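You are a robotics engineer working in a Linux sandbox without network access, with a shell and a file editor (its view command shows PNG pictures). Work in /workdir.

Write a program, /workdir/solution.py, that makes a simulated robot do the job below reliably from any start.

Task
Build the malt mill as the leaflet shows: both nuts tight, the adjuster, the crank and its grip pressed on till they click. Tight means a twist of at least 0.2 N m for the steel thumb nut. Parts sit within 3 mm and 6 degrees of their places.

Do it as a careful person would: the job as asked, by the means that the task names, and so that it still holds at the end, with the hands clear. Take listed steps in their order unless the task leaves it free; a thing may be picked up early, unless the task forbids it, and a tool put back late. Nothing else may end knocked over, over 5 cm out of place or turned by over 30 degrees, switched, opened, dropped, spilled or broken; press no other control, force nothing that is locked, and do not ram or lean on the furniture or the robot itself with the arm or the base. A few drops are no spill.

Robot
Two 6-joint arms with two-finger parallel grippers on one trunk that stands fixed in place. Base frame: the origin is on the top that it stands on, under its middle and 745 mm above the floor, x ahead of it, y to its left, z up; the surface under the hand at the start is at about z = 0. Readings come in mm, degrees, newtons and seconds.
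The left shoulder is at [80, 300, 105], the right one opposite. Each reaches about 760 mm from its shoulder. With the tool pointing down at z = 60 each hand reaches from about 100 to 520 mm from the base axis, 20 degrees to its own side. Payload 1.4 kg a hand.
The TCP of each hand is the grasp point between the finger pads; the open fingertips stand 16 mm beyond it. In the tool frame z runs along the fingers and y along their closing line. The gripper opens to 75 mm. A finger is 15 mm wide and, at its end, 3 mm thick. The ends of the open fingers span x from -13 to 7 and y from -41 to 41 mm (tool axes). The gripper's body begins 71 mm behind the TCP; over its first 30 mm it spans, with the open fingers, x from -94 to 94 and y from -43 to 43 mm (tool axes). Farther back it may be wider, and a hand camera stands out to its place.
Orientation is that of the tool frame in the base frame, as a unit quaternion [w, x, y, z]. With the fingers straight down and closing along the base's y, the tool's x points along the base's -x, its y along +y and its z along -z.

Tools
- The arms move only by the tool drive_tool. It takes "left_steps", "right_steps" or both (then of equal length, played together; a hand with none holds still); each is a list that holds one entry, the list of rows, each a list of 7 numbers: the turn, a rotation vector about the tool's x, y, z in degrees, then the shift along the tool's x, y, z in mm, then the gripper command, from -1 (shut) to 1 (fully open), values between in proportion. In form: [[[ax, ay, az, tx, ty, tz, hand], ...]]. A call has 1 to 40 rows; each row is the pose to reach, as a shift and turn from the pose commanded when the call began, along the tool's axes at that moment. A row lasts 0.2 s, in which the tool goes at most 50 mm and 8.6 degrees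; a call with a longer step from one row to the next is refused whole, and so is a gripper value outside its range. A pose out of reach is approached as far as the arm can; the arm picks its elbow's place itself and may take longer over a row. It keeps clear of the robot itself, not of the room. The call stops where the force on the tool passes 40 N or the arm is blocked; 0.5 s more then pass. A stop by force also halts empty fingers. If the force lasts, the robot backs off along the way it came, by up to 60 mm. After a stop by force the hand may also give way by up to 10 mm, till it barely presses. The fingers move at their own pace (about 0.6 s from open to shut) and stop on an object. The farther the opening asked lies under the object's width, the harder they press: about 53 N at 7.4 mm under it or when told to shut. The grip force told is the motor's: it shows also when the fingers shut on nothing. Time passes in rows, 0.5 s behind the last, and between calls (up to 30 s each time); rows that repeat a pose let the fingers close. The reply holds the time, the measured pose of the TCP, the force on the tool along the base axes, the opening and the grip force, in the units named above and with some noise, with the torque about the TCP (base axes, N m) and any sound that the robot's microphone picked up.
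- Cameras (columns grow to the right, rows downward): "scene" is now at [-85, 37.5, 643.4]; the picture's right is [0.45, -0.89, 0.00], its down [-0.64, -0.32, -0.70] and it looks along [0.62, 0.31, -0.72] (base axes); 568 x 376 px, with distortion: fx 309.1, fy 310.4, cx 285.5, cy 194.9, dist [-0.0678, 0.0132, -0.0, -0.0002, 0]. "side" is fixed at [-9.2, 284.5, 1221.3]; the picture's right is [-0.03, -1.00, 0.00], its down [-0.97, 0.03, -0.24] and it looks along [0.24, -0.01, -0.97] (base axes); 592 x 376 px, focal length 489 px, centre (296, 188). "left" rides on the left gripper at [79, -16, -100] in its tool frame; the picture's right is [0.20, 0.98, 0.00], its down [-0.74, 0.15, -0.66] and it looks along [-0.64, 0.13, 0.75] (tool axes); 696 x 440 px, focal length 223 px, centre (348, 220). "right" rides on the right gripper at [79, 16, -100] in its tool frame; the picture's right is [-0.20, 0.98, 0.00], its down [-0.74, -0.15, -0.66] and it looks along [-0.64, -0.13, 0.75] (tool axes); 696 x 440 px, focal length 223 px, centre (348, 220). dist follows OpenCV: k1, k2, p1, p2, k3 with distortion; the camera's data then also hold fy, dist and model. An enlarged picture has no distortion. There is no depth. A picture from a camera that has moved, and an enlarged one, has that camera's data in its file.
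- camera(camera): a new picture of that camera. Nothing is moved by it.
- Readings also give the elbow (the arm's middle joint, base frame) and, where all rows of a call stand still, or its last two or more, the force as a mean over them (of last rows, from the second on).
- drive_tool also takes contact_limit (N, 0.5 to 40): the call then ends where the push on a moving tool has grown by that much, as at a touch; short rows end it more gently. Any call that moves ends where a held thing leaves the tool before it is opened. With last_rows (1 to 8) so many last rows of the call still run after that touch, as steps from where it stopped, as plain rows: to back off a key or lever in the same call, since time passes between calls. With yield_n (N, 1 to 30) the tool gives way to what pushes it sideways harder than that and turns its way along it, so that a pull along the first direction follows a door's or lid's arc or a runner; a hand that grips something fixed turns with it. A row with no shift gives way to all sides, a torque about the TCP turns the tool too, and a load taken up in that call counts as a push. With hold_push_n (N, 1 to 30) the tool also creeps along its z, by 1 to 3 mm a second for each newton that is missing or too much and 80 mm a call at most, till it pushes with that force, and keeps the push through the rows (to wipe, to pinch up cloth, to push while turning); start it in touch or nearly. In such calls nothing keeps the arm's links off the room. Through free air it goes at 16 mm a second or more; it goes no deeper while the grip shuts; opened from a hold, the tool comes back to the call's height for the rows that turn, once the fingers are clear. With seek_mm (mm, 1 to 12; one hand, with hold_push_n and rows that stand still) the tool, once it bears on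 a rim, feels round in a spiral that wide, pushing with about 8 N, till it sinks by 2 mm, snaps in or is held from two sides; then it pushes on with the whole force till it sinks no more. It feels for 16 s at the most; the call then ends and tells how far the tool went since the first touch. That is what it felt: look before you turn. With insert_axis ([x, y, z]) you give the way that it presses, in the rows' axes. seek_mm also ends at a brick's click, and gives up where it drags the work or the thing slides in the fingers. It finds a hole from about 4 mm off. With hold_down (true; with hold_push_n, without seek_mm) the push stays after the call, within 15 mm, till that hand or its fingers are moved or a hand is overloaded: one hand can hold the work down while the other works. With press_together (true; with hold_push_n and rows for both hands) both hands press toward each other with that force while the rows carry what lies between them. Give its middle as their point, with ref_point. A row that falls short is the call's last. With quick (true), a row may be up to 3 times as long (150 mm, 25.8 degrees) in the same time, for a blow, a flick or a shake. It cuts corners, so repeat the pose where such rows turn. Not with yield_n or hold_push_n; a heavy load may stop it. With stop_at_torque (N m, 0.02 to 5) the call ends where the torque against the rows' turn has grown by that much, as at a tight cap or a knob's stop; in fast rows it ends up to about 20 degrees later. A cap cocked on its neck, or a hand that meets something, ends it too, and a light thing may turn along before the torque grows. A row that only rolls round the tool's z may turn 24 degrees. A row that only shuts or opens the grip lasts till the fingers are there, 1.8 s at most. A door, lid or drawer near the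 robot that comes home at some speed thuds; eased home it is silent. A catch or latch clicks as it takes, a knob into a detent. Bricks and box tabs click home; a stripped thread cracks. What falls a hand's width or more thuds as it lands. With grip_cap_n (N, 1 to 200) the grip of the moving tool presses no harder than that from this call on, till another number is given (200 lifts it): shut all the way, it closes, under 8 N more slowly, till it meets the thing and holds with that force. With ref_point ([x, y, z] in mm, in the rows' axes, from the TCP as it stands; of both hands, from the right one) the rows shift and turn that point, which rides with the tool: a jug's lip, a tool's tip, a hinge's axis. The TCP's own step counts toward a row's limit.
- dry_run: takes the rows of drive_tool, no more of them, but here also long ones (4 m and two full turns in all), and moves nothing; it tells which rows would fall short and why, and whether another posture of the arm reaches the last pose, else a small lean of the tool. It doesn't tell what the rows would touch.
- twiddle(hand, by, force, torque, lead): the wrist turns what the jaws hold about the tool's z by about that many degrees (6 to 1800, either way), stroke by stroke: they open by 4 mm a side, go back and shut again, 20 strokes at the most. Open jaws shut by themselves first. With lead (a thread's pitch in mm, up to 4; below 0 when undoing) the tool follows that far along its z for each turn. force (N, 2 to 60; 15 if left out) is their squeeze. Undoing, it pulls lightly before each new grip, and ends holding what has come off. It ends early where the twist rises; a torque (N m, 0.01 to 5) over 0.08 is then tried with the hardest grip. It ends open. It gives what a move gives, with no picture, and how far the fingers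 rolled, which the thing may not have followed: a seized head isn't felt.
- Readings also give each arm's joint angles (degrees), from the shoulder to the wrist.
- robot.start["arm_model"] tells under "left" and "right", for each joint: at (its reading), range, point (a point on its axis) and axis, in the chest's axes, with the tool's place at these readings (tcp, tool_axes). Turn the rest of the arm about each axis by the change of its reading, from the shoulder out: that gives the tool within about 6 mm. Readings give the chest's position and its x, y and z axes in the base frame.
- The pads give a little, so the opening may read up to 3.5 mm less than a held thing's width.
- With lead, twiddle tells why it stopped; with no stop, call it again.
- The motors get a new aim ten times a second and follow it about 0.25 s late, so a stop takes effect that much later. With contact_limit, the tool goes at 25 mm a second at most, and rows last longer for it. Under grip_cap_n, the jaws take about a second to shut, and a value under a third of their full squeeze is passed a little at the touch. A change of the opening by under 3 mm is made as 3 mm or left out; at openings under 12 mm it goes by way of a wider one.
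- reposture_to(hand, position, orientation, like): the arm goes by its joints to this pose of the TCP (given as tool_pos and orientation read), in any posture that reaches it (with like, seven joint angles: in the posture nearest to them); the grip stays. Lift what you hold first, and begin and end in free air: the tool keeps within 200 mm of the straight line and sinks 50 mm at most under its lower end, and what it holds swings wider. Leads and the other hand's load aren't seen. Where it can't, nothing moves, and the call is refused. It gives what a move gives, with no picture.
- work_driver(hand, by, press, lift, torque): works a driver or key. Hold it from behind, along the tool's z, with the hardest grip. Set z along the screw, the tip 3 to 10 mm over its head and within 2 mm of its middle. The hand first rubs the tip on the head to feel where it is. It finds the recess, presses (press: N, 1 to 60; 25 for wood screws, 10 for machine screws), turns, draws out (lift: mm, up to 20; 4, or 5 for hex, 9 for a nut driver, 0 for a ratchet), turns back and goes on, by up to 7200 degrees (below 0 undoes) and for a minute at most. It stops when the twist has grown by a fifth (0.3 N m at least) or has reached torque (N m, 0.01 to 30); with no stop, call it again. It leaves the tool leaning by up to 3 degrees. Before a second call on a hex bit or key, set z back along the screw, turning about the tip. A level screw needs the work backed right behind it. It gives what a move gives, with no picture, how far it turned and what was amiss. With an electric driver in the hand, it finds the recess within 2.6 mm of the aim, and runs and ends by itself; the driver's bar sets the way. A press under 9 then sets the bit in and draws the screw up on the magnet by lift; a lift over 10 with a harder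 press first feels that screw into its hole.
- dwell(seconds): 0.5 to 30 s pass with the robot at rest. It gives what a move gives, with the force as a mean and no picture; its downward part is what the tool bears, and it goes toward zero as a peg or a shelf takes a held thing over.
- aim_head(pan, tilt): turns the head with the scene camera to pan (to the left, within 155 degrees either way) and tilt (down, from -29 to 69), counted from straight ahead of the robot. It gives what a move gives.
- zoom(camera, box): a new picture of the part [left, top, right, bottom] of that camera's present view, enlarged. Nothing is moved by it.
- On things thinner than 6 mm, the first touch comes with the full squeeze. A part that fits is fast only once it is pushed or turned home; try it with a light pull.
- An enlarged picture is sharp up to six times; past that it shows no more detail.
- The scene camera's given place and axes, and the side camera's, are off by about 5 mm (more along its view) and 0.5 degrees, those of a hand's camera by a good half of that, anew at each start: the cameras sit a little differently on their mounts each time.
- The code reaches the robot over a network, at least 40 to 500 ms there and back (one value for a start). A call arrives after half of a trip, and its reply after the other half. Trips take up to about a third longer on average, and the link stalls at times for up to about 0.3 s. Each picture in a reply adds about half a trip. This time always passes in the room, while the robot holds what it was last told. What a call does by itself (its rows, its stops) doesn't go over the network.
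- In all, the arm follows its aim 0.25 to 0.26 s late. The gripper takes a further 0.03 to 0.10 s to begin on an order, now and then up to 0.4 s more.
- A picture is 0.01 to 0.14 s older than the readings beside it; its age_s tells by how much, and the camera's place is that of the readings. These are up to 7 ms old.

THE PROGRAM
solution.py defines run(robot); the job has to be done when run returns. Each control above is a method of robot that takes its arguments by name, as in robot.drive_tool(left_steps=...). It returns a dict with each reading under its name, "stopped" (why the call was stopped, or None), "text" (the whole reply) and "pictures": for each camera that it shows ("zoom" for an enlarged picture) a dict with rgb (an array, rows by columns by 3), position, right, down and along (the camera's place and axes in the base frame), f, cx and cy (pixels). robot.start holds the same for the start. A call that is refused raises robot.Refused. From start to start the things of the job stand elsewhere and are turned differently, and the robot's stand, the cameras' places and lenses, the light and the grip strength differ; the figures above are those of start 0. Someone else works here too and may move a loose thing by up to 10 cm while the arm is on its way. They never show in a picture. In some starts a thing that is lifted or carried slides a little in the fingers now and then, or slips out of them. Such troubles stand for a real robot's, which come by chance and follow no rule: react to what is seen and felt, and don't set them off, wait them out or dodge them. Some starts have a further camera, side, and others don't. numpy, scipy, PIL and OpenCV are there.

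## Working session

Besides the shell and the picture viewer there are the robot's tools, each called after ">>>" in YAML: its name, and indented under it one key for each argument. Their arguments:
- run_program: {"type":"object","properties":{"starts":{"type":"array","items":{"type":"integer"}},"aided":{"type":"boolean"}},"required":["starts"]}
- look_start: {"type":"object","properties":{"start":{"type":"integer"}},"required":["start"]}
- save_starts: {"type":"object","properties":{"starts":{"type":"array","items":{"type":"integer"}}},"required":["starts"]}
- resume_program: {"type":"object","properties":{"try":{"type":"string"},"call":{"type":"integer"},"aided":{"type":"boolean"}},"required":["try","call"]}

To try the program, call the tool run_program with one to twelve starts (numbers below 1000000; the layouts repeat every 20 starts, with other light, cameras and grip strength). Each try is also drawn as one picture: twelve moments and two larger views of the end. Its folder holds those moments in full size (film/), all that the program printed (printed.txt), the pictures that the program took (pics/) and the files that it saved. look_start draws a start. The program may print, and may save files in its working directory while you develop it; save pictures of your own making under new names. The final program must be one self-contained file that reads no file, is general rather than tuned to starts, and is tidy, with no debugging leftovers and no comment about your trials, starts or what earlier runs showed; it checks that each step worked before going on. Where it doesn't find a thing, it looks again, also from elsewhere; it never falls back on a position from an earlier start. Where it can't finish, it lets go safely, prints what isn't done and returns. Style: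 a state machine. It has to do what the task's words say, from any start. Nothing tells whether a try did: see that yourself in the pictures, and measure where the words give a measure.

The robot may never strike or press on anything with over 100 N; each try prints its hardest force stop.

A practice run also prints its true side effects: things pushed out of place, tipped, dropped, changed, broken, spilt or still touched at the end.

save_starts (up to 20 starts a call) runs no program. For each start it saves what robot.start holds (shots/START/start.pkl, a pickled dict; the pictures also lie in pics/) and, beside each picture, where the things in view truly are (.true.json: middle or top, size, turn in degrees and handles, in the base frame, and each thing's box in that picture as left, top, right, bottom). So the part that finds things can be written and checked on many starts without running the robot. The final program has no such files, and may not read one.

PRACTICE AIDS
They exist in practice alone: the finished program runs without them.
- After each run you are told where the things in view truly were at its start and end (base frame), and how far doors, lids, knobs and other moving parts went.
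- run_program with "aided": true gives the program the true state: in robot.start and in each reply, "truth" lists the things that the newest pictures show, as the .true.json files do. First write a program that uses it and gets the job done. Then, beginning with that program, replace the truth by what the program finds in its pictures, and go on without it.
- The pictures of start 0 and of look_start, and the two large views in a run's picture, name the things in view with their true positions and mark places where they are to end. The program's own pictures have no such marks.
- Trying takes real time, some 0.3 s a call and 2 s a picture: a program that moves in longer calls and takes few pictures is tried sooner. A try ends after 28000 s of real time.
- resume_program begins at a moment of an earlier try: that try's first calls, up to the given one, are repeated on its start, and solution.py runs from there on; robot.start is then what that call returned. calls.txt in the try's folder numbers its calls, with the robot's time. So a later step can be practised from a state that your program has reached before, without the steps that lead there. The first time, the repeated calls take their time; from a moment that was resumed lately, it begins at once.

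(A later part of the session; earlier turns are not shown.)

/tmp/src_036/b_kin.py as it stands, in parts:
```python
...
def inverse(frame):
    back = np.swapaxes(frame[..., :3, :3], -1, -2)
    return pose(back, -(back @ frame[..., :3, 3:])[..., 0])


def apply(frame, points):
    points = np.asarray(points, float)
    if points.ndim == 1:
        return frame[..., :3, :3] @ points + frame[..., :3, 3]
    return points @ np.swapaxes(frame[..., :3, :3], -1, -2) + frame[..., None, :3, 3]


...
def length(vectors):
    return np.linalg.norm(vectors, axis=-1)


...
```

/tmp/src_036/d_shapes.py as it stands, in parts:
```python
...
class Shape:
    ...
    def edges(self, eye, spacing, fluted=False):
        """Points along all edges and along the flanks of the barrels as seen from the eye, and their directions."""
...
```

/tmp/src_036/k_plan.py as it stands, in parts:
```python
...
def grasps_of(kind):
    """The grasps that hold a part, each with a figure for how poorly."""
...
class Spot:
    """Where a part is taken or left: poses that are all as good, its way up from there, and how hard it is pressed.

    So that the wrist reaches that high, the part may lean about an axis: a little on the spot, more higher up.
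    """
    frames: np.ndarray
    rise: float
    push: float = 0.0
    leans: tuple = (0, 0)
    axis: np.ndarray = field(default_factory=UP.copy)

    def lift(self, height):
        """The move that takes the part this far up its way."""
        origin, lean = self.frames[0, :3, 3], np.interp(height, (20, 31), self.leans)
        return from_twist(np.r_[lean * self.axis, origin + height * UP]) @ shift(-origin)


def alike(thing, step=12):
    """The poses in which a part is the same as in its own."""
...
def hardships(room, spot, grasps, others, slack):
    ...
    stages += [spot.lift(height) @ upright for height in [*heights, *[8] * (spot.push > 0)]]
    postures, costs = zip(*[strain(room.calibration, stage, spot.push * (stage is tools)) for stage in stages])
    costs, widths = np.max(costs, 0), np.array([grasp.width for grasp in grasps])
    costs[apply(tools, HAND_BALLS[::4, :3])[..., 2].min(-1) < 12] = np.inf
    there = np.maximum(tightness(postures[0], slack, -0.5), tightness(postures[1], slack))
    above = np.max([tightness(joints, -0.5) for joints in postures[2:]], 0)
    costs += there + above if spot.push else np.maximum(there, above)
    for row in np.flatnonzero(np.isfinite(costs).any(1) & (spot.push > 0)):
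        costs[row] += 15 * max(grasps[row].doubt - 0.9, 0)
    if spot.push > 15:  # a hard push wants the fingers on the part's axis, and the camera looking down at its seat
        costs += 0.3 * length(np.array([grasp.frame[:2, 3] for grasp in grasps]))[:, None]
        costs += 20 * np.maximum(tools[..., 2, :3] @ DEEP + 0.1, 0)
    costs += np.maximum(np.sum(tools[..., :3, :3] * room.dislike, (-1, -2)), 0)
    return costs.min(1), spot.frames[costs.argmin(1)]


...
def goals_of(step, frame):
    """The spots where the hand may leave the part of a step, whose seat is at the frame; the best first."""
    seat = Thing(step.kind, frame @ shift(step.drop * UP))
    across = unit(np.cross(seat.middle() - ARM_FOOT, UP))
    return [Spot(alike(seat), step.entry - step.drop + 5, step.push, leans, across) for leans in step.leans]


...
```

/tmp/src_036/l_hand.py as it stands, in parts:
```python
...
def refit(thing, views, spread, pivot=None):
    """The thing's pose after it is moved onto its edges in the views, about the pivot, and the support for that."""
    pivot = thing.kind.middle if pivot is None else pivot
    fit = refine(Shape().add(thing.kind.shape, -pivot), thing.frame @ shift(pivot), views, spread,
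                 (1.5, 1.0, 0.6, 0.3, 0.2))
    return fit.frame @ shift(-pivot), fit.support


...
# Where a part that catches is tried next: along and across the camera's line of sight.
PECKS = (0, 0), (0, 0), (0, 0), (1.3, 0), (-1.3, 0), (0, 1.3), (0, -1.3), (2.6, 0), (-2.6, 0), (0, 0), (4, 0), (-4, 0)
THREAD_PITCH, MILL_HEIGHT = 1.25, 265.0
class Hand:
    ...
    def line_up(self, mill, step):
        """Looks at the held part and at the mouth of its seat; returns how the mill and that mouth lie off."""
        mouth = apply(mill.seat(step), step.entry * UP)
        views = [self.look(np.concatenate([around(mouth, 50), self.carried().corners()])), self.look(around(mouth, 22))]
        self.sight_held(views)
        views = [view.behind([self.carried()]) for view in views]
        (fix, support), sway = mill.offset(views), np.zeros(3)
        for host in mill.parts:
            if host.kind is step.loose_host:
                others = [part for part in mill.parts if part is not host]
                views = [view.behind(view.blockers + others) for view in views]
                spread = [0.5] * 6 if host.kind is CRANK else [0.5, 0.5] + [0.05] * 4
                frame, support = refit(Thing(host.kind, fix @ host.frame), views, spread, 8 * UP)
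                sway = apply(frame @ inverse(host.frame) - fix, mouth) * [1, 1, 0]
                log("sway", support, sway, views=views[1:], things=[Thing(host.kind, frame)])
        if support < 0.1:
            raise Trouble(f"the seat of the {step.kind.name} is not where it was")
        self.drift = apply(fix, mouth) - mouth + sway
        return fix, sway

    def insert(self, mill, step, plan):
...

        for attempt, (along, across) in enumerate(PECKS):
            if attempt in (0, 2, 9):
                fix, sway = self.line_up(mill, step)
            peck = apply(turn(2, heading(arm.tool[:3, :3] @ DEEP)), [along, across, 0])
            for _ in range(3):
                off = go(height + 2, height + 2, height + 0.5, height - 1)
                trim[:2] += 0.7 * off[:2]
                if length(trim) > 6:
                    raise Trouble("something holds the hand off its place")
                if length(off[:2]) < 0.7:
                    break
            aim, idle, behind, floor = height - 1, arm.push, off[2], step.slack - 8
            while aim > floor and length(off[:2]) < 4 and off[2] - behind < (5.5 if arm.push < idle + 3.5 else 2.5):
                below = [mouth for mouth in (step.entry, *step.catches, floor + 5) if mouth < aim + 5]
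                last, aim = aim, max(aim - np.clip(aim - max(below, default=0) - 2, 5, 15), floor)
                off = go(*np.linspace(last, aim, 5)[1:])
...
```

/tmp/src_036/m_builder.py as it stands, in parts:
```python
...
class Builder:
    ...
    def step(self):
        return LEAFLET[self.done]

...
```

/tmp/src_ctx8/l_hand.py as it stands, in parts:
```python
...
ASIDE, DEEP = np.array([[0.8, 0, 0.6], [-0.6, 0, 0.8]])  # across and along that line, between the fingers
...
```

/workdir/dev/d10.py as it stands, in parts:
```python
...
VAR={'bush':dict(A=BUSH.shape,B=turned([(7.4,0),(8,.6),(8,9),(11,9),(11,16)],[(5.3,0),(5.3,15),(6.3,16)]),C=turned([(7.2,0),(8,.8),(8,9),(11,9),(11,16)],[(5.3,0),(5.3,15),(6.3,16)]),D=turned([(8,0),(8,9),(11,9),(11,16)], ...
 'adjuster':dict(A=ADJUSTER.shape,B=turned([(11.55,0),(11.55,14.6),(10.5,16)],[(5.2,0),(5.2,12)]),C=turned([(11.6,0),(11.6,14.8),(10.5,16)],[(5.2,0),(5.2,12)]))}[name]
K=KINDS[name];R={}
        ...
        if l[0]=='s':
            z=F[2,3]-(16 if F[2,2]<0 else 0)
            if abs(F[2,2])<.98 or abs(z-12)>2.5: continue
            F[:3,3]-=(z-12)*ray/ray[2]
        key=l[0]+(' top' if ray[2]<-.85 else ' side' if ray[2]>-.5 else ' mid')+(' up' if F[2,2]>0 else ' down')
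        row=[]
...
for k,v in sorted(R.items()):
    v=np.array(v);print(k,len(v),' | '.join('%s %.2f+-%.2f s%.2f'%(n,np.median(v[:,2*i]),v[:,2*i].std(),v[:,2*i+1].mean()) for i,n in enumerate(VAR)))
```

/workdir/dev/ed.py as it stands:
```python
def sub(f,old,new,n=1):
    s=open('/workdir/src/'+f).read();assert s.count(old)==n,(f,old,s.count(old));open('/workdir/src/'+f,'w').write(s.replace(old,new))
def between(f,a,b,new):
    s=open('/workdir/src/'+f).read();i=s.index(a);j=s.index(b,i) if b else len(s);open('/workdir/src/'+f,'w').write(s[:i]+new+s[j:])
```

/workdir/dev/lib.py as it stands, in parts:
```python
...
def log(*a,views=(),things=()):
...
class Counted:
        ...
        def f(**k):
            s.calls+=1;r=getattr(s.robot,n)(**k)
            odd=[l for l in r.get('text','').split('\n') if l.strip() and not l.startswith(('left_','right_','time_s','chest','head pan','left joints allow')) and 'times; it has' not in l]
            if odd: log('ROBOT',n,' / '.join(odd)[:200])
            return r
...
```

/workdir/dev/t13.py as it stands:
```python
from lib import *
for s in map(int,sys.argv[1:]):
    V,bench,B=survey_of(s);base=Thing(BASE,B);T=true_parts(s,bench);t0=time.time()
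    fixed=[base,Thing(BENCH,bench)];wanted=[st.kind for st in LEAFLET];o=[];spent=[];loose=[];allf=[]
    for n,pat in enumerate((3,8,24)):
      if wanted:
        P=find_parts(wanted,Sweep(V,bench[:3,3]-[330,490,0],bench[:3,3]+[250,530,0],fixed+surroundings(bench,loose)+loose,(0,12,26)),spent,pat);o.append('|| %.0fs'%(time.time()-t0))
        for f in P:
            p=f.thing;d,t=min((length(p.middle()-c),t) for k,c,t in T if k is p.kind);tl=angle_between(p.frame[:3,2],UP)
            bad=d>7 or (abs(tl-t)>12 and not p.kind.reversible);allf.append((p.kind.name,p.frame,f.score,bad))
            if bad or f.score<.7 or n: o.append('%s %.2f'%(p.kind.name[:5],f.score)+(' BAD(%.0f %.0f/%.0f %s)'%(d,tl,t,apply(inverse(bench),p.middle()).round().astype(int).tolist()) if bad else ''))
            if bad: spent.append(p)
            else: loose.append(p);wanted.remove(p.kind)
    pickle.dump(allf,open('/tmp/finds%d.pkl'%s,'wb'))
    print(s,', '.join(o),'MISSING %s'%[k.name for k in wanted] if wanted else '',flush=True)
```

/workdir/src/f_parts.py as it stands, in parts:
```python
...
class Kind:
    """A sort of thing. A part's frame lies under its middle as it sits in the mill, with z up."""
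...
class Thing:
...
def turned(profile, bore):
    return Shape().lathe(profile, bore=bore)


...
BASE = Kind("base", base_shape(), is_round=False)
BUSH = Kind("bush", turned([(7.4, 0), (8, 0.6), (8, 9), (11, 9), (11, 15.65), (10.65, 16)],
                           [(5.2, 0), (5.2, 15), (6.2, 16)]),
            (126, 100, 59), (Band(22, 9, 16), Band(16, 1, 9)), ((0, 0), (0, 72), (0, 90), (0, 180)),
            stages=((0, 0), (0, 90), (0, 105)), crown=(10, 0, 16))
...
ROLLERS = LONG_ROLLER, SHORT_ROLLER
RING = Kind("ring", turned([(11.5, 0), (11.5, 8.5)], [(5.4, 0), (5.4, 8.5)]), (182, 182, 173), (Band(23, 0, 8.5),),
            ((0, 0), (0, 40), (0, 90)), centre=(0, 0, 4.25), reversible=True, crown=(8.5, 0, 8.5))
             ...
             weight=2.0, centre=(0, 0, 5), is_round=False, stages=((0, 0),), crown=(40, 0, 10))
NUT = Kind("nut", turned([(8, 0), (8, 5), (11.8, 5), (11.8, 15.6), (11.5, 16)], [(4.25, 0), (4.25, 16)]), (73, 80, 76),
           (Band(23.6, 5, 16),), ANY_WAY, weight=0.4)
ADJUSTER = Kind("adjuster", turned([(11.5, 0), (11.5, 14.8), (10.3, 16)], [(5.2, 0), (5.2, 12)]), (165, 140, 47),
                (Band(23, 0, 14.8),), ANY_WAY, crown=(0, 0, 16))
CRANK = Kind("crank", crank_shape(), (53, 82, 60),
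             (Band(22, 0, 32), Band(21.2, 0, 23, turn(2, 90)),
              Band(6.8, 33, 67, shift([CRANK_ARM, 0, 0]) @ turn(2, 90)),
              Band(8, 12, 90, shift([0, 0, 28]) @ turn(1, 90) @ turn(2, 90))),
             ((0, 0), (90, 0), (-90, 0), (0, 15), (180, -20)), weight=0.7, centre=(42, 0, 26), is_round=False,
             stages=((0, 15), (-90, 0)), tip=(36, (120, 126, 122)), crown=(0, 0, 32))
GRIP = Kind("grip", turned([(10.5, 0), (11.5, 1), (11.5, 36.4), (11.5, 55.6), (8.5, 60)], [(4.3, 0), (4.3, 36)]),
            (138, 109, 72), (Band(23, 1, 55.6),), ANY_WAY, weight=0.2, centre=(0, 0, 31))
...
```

```bash
cd /workdir/dev; python - <<'E'
s=open('d10.py').read()
s=s.replace(" 'adjuster':dict("," 'ring':dict(A=RING.shape),'tube':dict(A=TUBE.shape),'long roller':dict(A=LONG_ROLLER.shape),'short roller':dict(A=SHORT_ROLLER.shape),'crank':dict(A=CRANK.shape),'end plate':dict(A=PLATE.shape),\n 'nut':dict(A=NUT.shape,B=turned([(8,0),(8,5),(11.8,5),(11.8,16)],[(4.25,0),(4.25,16)]),C=turned([(8,0),(8,5),(11.7,5),(11.7,16)],[(4.25,0),(4.25,16)])),\n 'grip':dict(A=GRIP.shape,B=turned([(11.5,0),(11.5,55.6),(8.5,60)],[(4.3,0),(4.3,36)])),\n 'adjuster':dict(")
s=s.replace("""z=F[2,3]-(16 if F[2,2]<0 else 0)
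            if abs(F[2,2])<.98 or abs(z-12)>2.5: continue""","""z=apply(F,K.shape.edges(np.zeros(3),1)[0])[:,2].min()
            if .1<abs(F[2,2])<.98 or abs(z-12)>2.5: continue""")
s=s.replace("(' up' if F[2,2]>0 else ' down')","(' up' if F[2,2]>.5 else ' down' if F[2,2]<-.5 else ' lying')")
s=s.replace("print(k,len(v)","print(name,k,len(v)")
open('d10.py','w').write(s)
E
(for k in ring nut grip; do timeout 500 python d10.py $k; done) > /tmp/o1 2>&1 & (for k in tube 'long roller' 'short roller' crank 'end plate'; do timeout 500 python d10.py "$k"; done) > /tmp/o2 2>&1; wait; cat /tmp/o1 /tmp/o2 | cut -c1-250
```

```text
ring h mid down 13 A 0.03+-0.26 s0.46
ring h mid up 4 A -0.00+-0.13 s0.45
ring h side down 1 A -0.07+-0.00 s0.41
ring h side up 8 A -0.12+-0.47 s0.45
ring h top up 2 A -0.17+-0.03 s0.64
ring s mid down 10 A -1.02+-0.76 s0.54
ring s mid up 10 A -0.55+-0.93 s0.52
ring s side up 1 A -4.86+-0.00 s0.50
ring s top up 1 A -1.90+-0.00 s0.70
nut h side up 12 A -0.04+-0.14 s0.60 | B -0.28+-0.16 s0.66 | C -0.37+-0.14 s0.67
nut h top up 6 A 0.27+-0.33 s0.56 | B 2.34+-0.33 s0.59 | C 1.31+-0.31 s0.62
nut s side up 12 A -2.10+-0.92 s0.51 | B 0.04+-1.25 s0.53 | C -0.41+-1.13 s0.55
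nut s top up 6 A 1.16+-1.11 s0.48 | B 3.28+-1.25 s0.58 | C 1.92+-1.25 s0.60
grip h mid up 1 A 0.29+-0.00 s0.65 | B -0.38+-0.00 s0.74
grip h side up 3 A -0.36+-0.88 s0.53 | B -0.45+-0.90 s0.63
grip h top up 7 A 0.04+-0.13 s0.66 | B 0.21+-0.09 s0.70
grip s mid lying 10 A -0.15+-1.15 s0.60 | B 0.17+-1.07 s0.61
grip s side lying 2 A -0.76+-0.42 s0.66 | B -0.49+-0.32 s0.68
grip s top lying 2 A -0.64+-0.67 s0.66 | B 0.12+-0.65 s0.52
tube h side up 28 A -0.94+-0.19 s0.78
tube s mid up 8 A -1.43+-0.88 s0.62
tube s side up 20 A -2.48+-1.46 s0.70
long roller h mid up 1 A -1.52+-0.00 s0.67
long roller h side up 8 A -0.79+-1.97 s0.45
long roller h top up 6 A -0.14+-0.22 s0.53
long roller s mid lying 7 A -1.28+-1.11 s0.48
long roller s side lying 2 A -3.16+-0.07 s0.44
long roller s top lying 6 A 0.14+-0.52 s0.40
short roller h mid up 1 A -0.81+-0.00 s0.47
short roller h side up 7 A -1.14+-0.46 s0.49
short roller h top up 7 A 0.00+-0.80 s0.40
short roller s mid lying 5 A -2.81+-1.56 s0.49
short roller s side lying 5 A 0.34+-0.60 s0.46
short roller s top lying 3 A -0.52+-0.64 s0.45
crank h mid up 3 A -0.61+-0.12 s0.61
crank h side up 6 A -0.37+-0.18 s0.62
crank s mid lying 1 A -3.66+-0.00 s0.47
crank s mid up 2 A -1.13+-0.26 s0.54
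crank s side lying 7 A -2.51+-1.48 s0.43
crank s top lying 4 A -0.43+-0.82 s0.52
end plate h mid up 9 A -0.40+-0.27 s0.52
end plate h top up 5 A -0.38+-0.19 s0.53
```

```bash
cd /workdir/dev; cat > /tmp/e.py <<'E'
from ed import *
between('f_parts.py','BUSH = Kind("bush"','            (126, 100, 59)','''BUSH = Kind("bush", turned([(8, 0), (8, 9), (11, 9), (11, 16)], [(5.3, 0), (5.3, 15), (6.3, 16)]),
''')
sub('f_parts.py',"turned([(8, 0), (8, 5), (11.8, 5), (11.8, 15.6), (11.5, 16)], [(4.25, 0), (4.25, 16)])","turned([(8, 0), (8, 5), (11.7, 5), (11.7, 16)], [(4.25, 0), (4.25, 16)])")
sub('f_parts.py',"[(11.5, 0), (11.5, 14.8), (10.3, 16)]","[(11.55, 0), (11.55, 14.6), (10.5, 16)]")
sub('k_plan.py',"""        costs[row] += 15 * max(grasps[row].doubt - 0.9, 0)
""","""        hides_seat = (grasps[row].frame[:3, :3] @ DEEP)[2] < -0.93
        costs[row] += 6 * max(grasps[row].doubt - 0.8, 0) ** 2 + 12 * hides_seat * spot.sways
""")
sub('k_plan.py',"""    axis: np.ndarray = field(default_factory=UP.copy)
""","""    axis: np.ndarray = field(default_factory=UP.copy)
    sways: bool = False  # whether it has to stay in sight beside the held part
""")
sub('k_plan.py',"""    return [Spot(alike(seat), step.entry - step.drop + 5, step.push, leans, across) for leans in step.leans]""",
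"""    rise, sways = step.entry - step.drop + 5, step.loose_host in ROLLERS
    return [Spot(alike(seat), rise, step.push, leans, across, sways) for leans in step.leans]""")
sub('l_hand.py',"""                frame, support = refit(Thing(host.kind, fix @ host.frame), views, spread, 8 * UP)
                sway = apply(frame @ inverse(host.frame) - fix, mouth) * [1, 1, 0]
                log("sway", support, sway,""","""                frame, its_support = refit(Thing(host.kind, fix @ host.frame), views, spread, 8 * UP)
                sway = apply(frame @ inverse(host.frame) - fix, mouth) * [1, 1, 0] * (its_support > 0.1)
                support = its_support if its_support and host.kind is CRANK else support
                log("sway", its_support, sway,""")
sub('l_hand.py',"(1.3, 0), (-1.3, 0), (0, 1.3), (0, -1.3), (2.6, 0), (-2.6, 0), (0, 0), (4, 0), (-4, 0)","(-1.5, 0), (1.5, 0), (0, 1.3), (0, -1.3), (-2.8, 0), (2.8, 0), (0, 0), (-4, 0), (4, 0)")
sub('l_hand.py',"if length(trim) > 6:","if length(trim) > 7:")
E
PYTHONPATH=. python /tmp/e.py; grep -n -A2 '^BUSH' ../src/f_parts.py; cat p5.py; python - <<'E'
from lib import *
for k in (BUSH,RING,NUT,ADJUSTER,GRIP):
    D={}
    for g in grasps_of(k):
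        s=g.frame[:3,:3]@DEEP;t=round(float(np.degrees(np.arctan2(g.frame[0,2],-g.frame[2,2]))))
        if abs(t)<=70 and g.width>20: D.setdefault(t,[]).append((g.doubt,s[2],g.flaw))
    print(k.name,' '.join('%d:%.1f(%.2f)f%.1f'%(t,min(v)[0],v[0][1],min(x[2] for x in v)) for t,v in sorted(D.items())))
E
```

```text
143:BUSH = Kind("bush", turned([(8, 0), (8, 9), (11, 9), (11, 16)], [(5.3, 0), (5.3, 15), (6.3, 16)]),
144-            (126, 100, 59), (Band(22, 9, 16), Band(16, 1, 9)), ((0, 0), (0, 72), (0, 90), (0, 180)),
145-            stages=((0, 0), (0, 90), (0, 105)), crown=(10, 0, 16))
"""p5.py RUNGLOB: plans again at every first GRASP state and prints old and new plan"""
from lib import *
for run in sorted(glob.glob('/workdir/runs/'+sys.argv[1])):
    L=open(run+'/log.txt').read().split('\n');seen=set()
    for i,l in enumerate(L):
        if l.startswith('STATE GRASP'):
            b=load_state(run+'/states/%s.pkl'%l.split('@')[1],None)
            if b.done in seen or b.state is not State.GRASP: continue
            seen.add(b.done);t=time.time();part=b.now.part;b.room.shyness=0
            if b.step.kind is CRANK: b.mill.set_swing(0.)
            goals=goals_of(b.step,b.mill.seat(b.step))
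            p=next(filter(None,(plan_move(b.room,b.bench,part,s,LIFT) for s in goals)),None)
            old=' '.join(L[i+1].split(' @')[0].split()[-11:-2]) if L[i+1].startswith('PLAN') else L[i+1][:50]
            new=p and '%.2f %s %s %s %s %s d%.1f'%(p.cost,p.grasp.width,p.opening,describe(p.source@p.grasp.frame),describe(p.target@p.grasp.frame),p.spot in goals,p.grasp.doubt)
            print(run[-3:],b.done,part.kind.name[:6],'|',old,'|',new,'%.0fs'%(time.time()-t),flush=True)
bush -70:0.7(-0.84)f3.5 -60:0.7(-0.92)f3.5 -50:0.5(-0.97)f3.5 -40:0.4(-1.00)f3.5 -30:0.5(-0.99)f3.5 -20:0.6(-0.96)f3.5 -10:0.7(-0.89)f3.5 0:0.9(-0.80)f3.5 10:1.0(-0.68)f3.5 20:1.2(-0.55)f3.5 30:1.3(-0.39)f3.5 40:1.4(-0.23)f3.5 50:1.4(-0.05)f3.5 60:1.4(0.12)f3.5 70:1.2(0.29)f3.5
ring -70:0.7(-0.84)f2.9 -60:0.5(-0.92)f2.9 -50:0.4(-0.97)f2.9 -40:0.3(-1.00)f2.9 -30:0.3(-0.99)f2.9 -20:0.4(-0.96)f2.9 -10:0.6(-0.89)f2.9 0:0.9(-0.80)f2.9 10:1.1(-0.68)f2.9 20:1.4(-0.55)f2.9 30:1.6(-0.39)f2.9 40:1.9(-0.23)f2.9 50:1.9(-0.05)f2.9 60:1.9(0.12)f2.9 70:1.6(0.29)f2.9
nut -70:0.8(-0.84)f2.3 -60:0.6(-0.92)f2.3 -50:0.4(-0.97)f2.3 -40:0.4(-1.00)f2.3 -30:0.4(-0.99)f2.3 -20:0.5(-0.96)f2.3 -10:0.7(-0.89)f2.3 0:0.8(-0.80)f2.3 10:1.0(-0.68)f2.3 20:1.1(-0.55)f2.3 30:1.2(-0.39)f2.3 40:1.3(-0.23)f2.3 50:1.2(-0.05)f2.3 60:1.4(0.12)f2.3 70:1.2(0.29)f2.3
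adjuster -70:0.6(-0.84)f1.7 -60:0.5(-0.92)f1.7 -50:0.4(-0.97)f1.7 -40:0.5(-1.00)f1.7 -30:0.4(-0.99)f1.7 -20:0.5(-0.96)f1.7 -10:0.6(-0.89)f1.7 0:0.7(-0.80)f1.7 10:0.9(-0.68)f1.7 20:1.0(-0.55)f1.7 30:1.1(-0.39)f1.7 40:1.2(-0.23)f1.7 50:1.3(-0.05)f1.7 60:1.2(0.12)f1.7 70:1.1(0.29)f1.7
grip -70:0.4(-0.84)f1.1 -60:0.4(-0.92)f1.1 -50:0.4(-0.97)f1.0 -40:0.6(-1.00)f0.9 -30:0.4(-0.99)f0.9 -20:0.4(-0.96)f0.8 -10:0.4(-0.89)f0.8 0:0.5(-0.80)f0.8 10:0.5(-0.68)f0.8 20:0.5(-0.55)f0.8 30:0.5(-0.39)f0.7 40:0.5(-0.23)f0.7 50:0.5(-0.05)f0.6 60:0.6(0.12)f0.7 70:0.7(0.29)f0.9
```

```bash
cd /workdir/dev; sed -i 's/costs\[row\] += 6 \* max/costs[row] += 10 * max/' ../src/k_plan.py; sed -i 's/if b.done in seen or b.state/if len(sys.argv)>2 and str(b.done) not in sys.argv[2:] or b.done in seen or b.state/' p5.py; (timeout 560 python p5.py '036_start50[0-3]' 0 1 4 5 9 10 11 12 13 > /tmp/o1 2>&1 & timeout 560 python p5.py '036_start5[01][4625]' 0 1 4 5 9 10 11 12 13 > /tmp/o2 2>&1; wait); cat /tmp/o1 /tmp/o2 | cut -c1-170
```

```text
500 0 bush | bush 18.40 22 32 tilt0/-161 z26 tilt0/150 z60 True | 17.69 22 32 tilt0/-161 z26 tilt0/150 z60 True d0.9 2s
500 1 bush | bush 18.77 22 32 tilt0/-122 z37 tilt0/-137 z60 True | 18.18 22 32 tilt0/-122 z37 tilt0/-137 z60 True d0.9 3s
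500 4 ring | ring 27.12 23 33 tilt-20/-137 z32 tilt-19/174 z146 True | 23.69 23 33 tilt-20/-137 z32 tilt-19/174 z146 True d1.3 4s
500 5 ring | ring 30.58 23 33 tilt-30/-104 z30 tilt-29/-137 z145 True | 26.46 23 33 tilt-30/-104 z30 tilt-29/-137 z145 True d1.5 14s
500 9 bush | bush 20.54 22 32 tilt30/-15 z27 tilt29/-41 z163 True | 21.50 22 32 tilt-20/-123 z27 tilt-19/-173 z163 True d1.2 1s
501 0 bush | bush 17.80 22 32 tilt9/-48 z38 tilt10/150 z61 True | 17.44 22 32 tilt0/-132 z37 tilt0/150 z60 True d0.9 3s
501 1 bush | bush 18.27 22 32 tilt9/-21 z39 tilt10/-173 z61 True | 17.94 22 32 tilt0/147 z38 tilt0/-137 z60 True d0.9 4s
501 4 ring | ring 23.26 23 33 tilt-10/-141 z19 tilt-10/-137 z145 True | 21.68 23 33 tilt-10/-141 z19 tilt-10/-137 z145 True d1.0 3s
501 5 ring | ring 22.57 23 33 tilt-10/-115 z20 tilt-10/126 z145 True | 20.99 23 33 tilt-10/-115 z20 tilt-10/126 z145 True d1.0 3s
501 9 bush | bush 19.89 22 32 tilt29/114 z38 tilt30/-42 z163 True | 20.94 22 32 tilt-10/-149 z39 tilt-10/-174 z164 True d1.1 4s
502 0 bush | bush 17.73 22 32 tilt9/114 z38 tilt9/150 z61 True | 17.48 22 32 tilt0/113 z38 tilt0/150 z60 True d0.9 3s
502 1 bush | bush 18.18 22 32 tilt10/-39 z39 tilt10/-173 z61 True | 17.84 22 32 tilt0/129 z38 tilt0/-137 z60 True d0.9 4s
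502 4 ring | ring 23.25 23 33 tilt40/-30 z29 tilt39/-29 z144 True | 21.81 23 33 tilt-9/-66 z32 tilt-9/-137 z146 True d1.0 5s
502 5 ring | ring 23.83 23 33 tilt-11/-122 z19 tilt-9/126 z146 True | 22.24 23 33 tilt-11/-122 z19 tilt-9/126 z146 True d1.0 3s
502 9 bush | bush 21.65 22 32 tilt31/-47 z38 tilt29/-41 z163 True | 21.24 22 32 tilt-19/-83 z38 tilt-19/-149 z163 True d1.2 4s
502 10 bush | bush 51.59 16 26 tilt30/145 z24 tilt-45/149 z36 False | 58.65 16 26 tilt30/145 z24 tilt-45/149 z36 False d0.3 26s
502 11 nut | nut 16.74 23.60 33.60 tilt29/59 z34 tilt29/-29 z174 True | 16.77 23.6 33.6 tilt29/59 z34 tilt29/-29 z174 True d0.4 7s
502 12 nut | nut 16.70 23.60 33.60 tilt31/28 z33 tilt29/42 z174 True | 16.70 23.6 33.6 tilt31/28 z33 tilt29/42 z174 True d0.4 8s
502 13 adjust | adjuster 17.95 23 33 tilt-11/108 z34 tilt-9/-173 z176 True | 17.65 23 33 tilt-11/108 z34 tilt-9/-173 z176 True d0.9 5s
503 0 bush | bush 18.19 22 32 tilt10/-48 z39 tilt10/149 z61 True | 17.89 22 32 tilt0/-48 z38 tilt0/149 z60 True d0.9 3s
503 1 bush | bush 18.55 22 32 tilt9/132 z38 tilt9/-174 z61 True | 18.06 22 32 tilt-1/167 z37 tilt0/-138 z60 True d0.9 4s
503 4 ring | ring 27.45 23 33 tilt-20/-117 z20 tilt-19/173 z146 True | 24.02 23 33 tilt-20/-117 z20 tilt-19/173 z146 True d1.3 2s
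503 5 ring | ring 25.75 23 33 tilt-10/-96 z31 tilt-9/125 z146 True | 24.16 23 33 tilt-10/-96 z31 tilt-9/125 z146 True d1.0 4s
503 9 bush | bush 20.05 22 32 tilt30/-45 z38 tilt29/-42 z163 True | 21.19 22 32 tilt-20/-153 z38 tilt-19/-174 z164 True d1.2 4s
503 10 bush | bush 29.28 22 32 tilt31/143 z34 tilt-39/-150 z162 True | 26.53 22 32 tilt31/143 z34 tilt-39/-150 z162 True d1.5 14s
503 11 nut | nut 16.69 23.60 33.60 tilt30/29 z35 tilt29/-30 z174 True | 16.69 23.6 33.6 tilt30/29 z35 tilt29/-30 z174 True d0.4 8s
503 12 nut | nut 16.25 23.60 33.60 tilt30/45 z32 tilt29/41 z171 True | 16.25 23.6 33.6 tilt30/45 z32 tilt29/41 z171 True d0.4 7s
503 13 adjust | adjuster 18.81 23 33 tilt29/20 z32 tilt29/53 z175 True | 18.46 23 33 tilt-19/176 z33 tilt-19/-174 z175 True d1.0 5s
502 0 bush | bush 17.73 22 32 tilt9/114 z38 tilt9/150 z61 True | 17.48 22 32 tilt0/113 z38 tilt0/150 z60 True d0.9 3s
502 1 bush | bush 18.18 22 32 tilt10/-39 z39 tilt10/-173 z61 True | 17.84 22 32 tilt0/129 z38 tilt0/-137 z60 True d0.9 4s
502 4 ring | ring 23.25 23 33 tilt40/-30 z29 tilt39/-29 z144 True | 21.81 23 33 tilt-9/-66 z32 tilt-9/-137 z146 True d1.0 5s
502 5 ring | ring 23.83 23 33 tilt-11/-122 z19 tilt-9/126 z146 True | 22.24 23 33 tilt-11/-122 z19 tilt-9/126 z146 True d1.0 3s
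502 9 bush | bush 21.65 22 32 tilt31/-47 z38 tilt29/-41 z163 True | 21.24 22 32 tilt-19/-83 z38 tilt-19/-149 z163 True d1.2 4s
502 10 bush | bush 51.59 16 26 tilt30/145 z24 tilt-45/149 z36 False | 58.65 16 26 tilt30/145 z24 tilt-45/149 z36 False d0.3 27s
502 11 nut | nut 16.74 23.60 33.60 tilt29/59 z34 tilt29/-29 z174 True | 16.77 23.6 33.6 tilt29/59 z34 tilt29/-29 z174 True d0.4 7s
502 12 nut | nut 16.70 23.60 33.60 tilt31/28 z33 tilt29/42 z174 True | 16.70 23.6 33.6 tilt31/28 z33 tilt29/42 z174 True d0.4 8s
502 13 adjust | adjuster 17.95 23 33 tilt-11/108 z34 tilt-9/-173 z176 True | 17.65 23 33 tilt-11/108 z34 tilt-9/-173 z176 True d0.9 5s
504 0 bush | bush 18.01 22 32 tilt9/-12 z39 tilt10/149 z61 True | 17.72 22 32 tilt0/131 z38 tilt0/149 z60 True d0.9 3s
504 1 bush | bush 19.41 22 32 tilt0/-80 z26 tilt0/-138 z60 True | 18.82 22 32 tilt0/-80 z26 tilt0/-138 z60 True d0.9 2s
504 4 ring | ring 25.38 23 33 tilt-8/-61 z30 tilt-9/-174 z145 True | 23.80 23 33 tilt-8/-61 z30 tilt-9/-174 z145 True d1.0 5s
504 5 ring | ring 24.27 23 33 tilt-10/-179 z31 tilt-9/125 z145 True | 22.69 23 33 tilt-10/-179 z31 tilt-9/125 z145 True d1.0 5s
504 9 bush | bush 19.98 22 32 tilt30/-44 z38 tilt29/-42 z163 True | 21.63 22 32 tilt-20/-176 z38 tilt-19/-174 z163 True d1.2 3s
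504 10 bush | bush 20.69 22 32 tilt-31/-117 z34 tilt39/41 z162 True | 32.69 22 32 tilt-31/-117 z34 tilt39/41 z162 True d0.5 12s
506 0 bush | bush 17.84 22 32 tilt10/-56 z39 tilt9/150 z61 True | 17.47 22 32 tilt0/-56 z38 tilt0/150 z60 True d0.9 3s
506 1 bush | bush 18.74 22 32 tilt9/117 z39 tilt10/-173 z61 True | 18.56 22 32 tilt0/117 z39 tilt0/-137 z60 True d0.9 3s
506 4 ring | ring 42.50 23 33 tilt10/-127 z20 tilt10/-30 z32 False | 41.66 23 33 tilt10/-127 z20 tilt10/-30 z32 False d0.7 12s
506 5 ring | ring 24.89 23 33 tilt-11/-119 z31 tilt-9/126 z146 True | 23.30 23 33 tilt-11/-119 z31 tilt-9/126 z146 True d1.0 4s
506 9 bush | bush 20.22 22 32 tilt30/-26 z38 tilt29/-41 z163 True | 21.14 22 32 tilt-19/-134 z38 tilt-19/-173 z163 True d1.2 3s
512 0 bush | bush 17.93 22 32 tilt10/129 z38 tilt10/149 z61 True | 17.84 22 32 tilt0/128 z38 tilt0/149 z60 True d0.9 3s
512 1 bush | bush 18.17 22 32 tilt9/155 z39 tilt10/-174 z61 True | 17.92 22 32 tilt0/-12 z38 tilt0/-138 z60 True d0.9 3s
512 4 ring | ring 23.04 23 33 tilt30/-5 z18 tilt30/-30 z145 True | 23.04 23 33 tilt30/-5 z18 tilt30/-30 z145 True d0.3 2s
512 5 ring | ring 25.58 23 33 tilt-9/-86 z30 tilt-9/125 z146 True | 23.99 23 33 tilt-9/-86 z30 tilt-9/125 z146 True d1.0 4s
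512 9 bush | bush 20.57 22 32 tilt39/-47 z36 tilt40/-18 z162 True | 21.34 22 32 tilt-19/168 z38 tilt-20/-174 z164 True d1.2 4s
512 10 bush | bush 56.31 16 26 tilt28/-140 z24 tilt-45/-60 z35 False | 60.95 16 26 tilt28/-140 z24 tilt-45/-60 z35 False d0.3 27s
512 11 nut | nut 16.30 23.60 33.60 tilt29/35 z33 tilt30/-18 z171 True | 16.30 23.6 33.6 tilt29/35 z33 tilt30/-18 z171 True d0.4 7s
512 12 nut | nut 17.35 23.60 33.60 tilt29/21 z33 tilt30/29 z171 True | 16.93 23.6 33.6 tilt-20/153 z32 tilt-20/161 z170 True d1.1 6s
512 13 adjust | adjuster 18.60 23 33 tilt-10/176 z35 tilt-10/-174 z176 True | 18.19 23 33 tilt-11/-159 z33 tilt-10/-174 z173 True d0.9 5s
515 0 bush | bush 17.81 22 32 tilt10/-57 z40 tilt10/150 z61 True | 17.48 22 32 tilt0/-57 z39 tilt0/150 z60 True d0.9 3s
515 1 bush | bush 18.37 22 32 tilt10/-26 z39 tilt10/-173 z61 True | 17.95 22 32 tilt0/-26 z39 tilt0/-137 z60 True d0.9 4s
515 4 ring | ring 24.32 23 33 tilt-10/-171 z31 tilt-10/-137 z145 True | 22.74 23 33 tilt-10/-171 z31 tilt-10/-137 z145 True d1.0 4s
515 5 ring | ring 23.38 23 33 tilt-9/-54 z31 tilt-10/126 z145 True | 21.79 23 33 tilt-9/-54 z31 tilt-10/126 z145 True d1.0 5s
515 9 bush | bush 19.91 22 32 tilt31/-38 z39 tilt30/-41 z163 True | 21.06 22 32 tilt-19/-146 z39 tilt-20/-173 z163 True d1.2 4s
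```

```bash
cd /workdir; cd dev; (timeout 570 python f1.py 0 > /tmp/o1 2>&1 & timeout 570 python t13.py 506 428 437 500 > /tmp/o2 2>&1; wait); tail -12 /tmp/o1 | cut -c1-200; tail -30 /tmp/o2 | cut -c1-220; cat ../go
```

```text
0 INSPECT 3/0 | 0 GRASP 13/1 | 0 INSERT 26/4 | 0 REGAIN 43/1 | 0 INSPECT 51/0 | 0 GRASP 57/1 | 0 INSERT 77/4 | 0 SEAT 92/0 | 0 CHECK 103/0 | 1 INSPECT 108/0 | 1 GRASP 115/1 | 1 INSERT 127/2 | 1 SEAT 1
16 DONE 1466/0 | 
506 || 30s, short 0.66, long  0.61 
428 || 26s, || 34s, bush 0.93 
437 || 27s, grip 0.70, long  0.64, end p 0.49, || 36s, bush 0.87 
500 || 28s, short 0.53 
#!/bin/bash
# ./go UNTIL [run:call ...]   env: CLS FIX SUB
u=$1; shift; d=""; for a in "$@"; do s=${a#*start}; d="$d ${s%%:*}:'$a',"; done
[ -n "$d" ] && st="{$d}" || st=None
printf "import sys;sys.path.insert(0,'/workdir/dev')\nimport h\ndef run(robot): h.run(robot,until=$u,state=$st${CLS:+,cls=h.$CLS}${FIX:+,fix=h.$FIX}${SUB:+,subset=$SUB})\n" > /workdir/solution.py
```

```bash
cd /workdir; ./go 16; rm -rf /tmp/src_037; cp -r src /tmp/src_037
```

```text
(no output)
```

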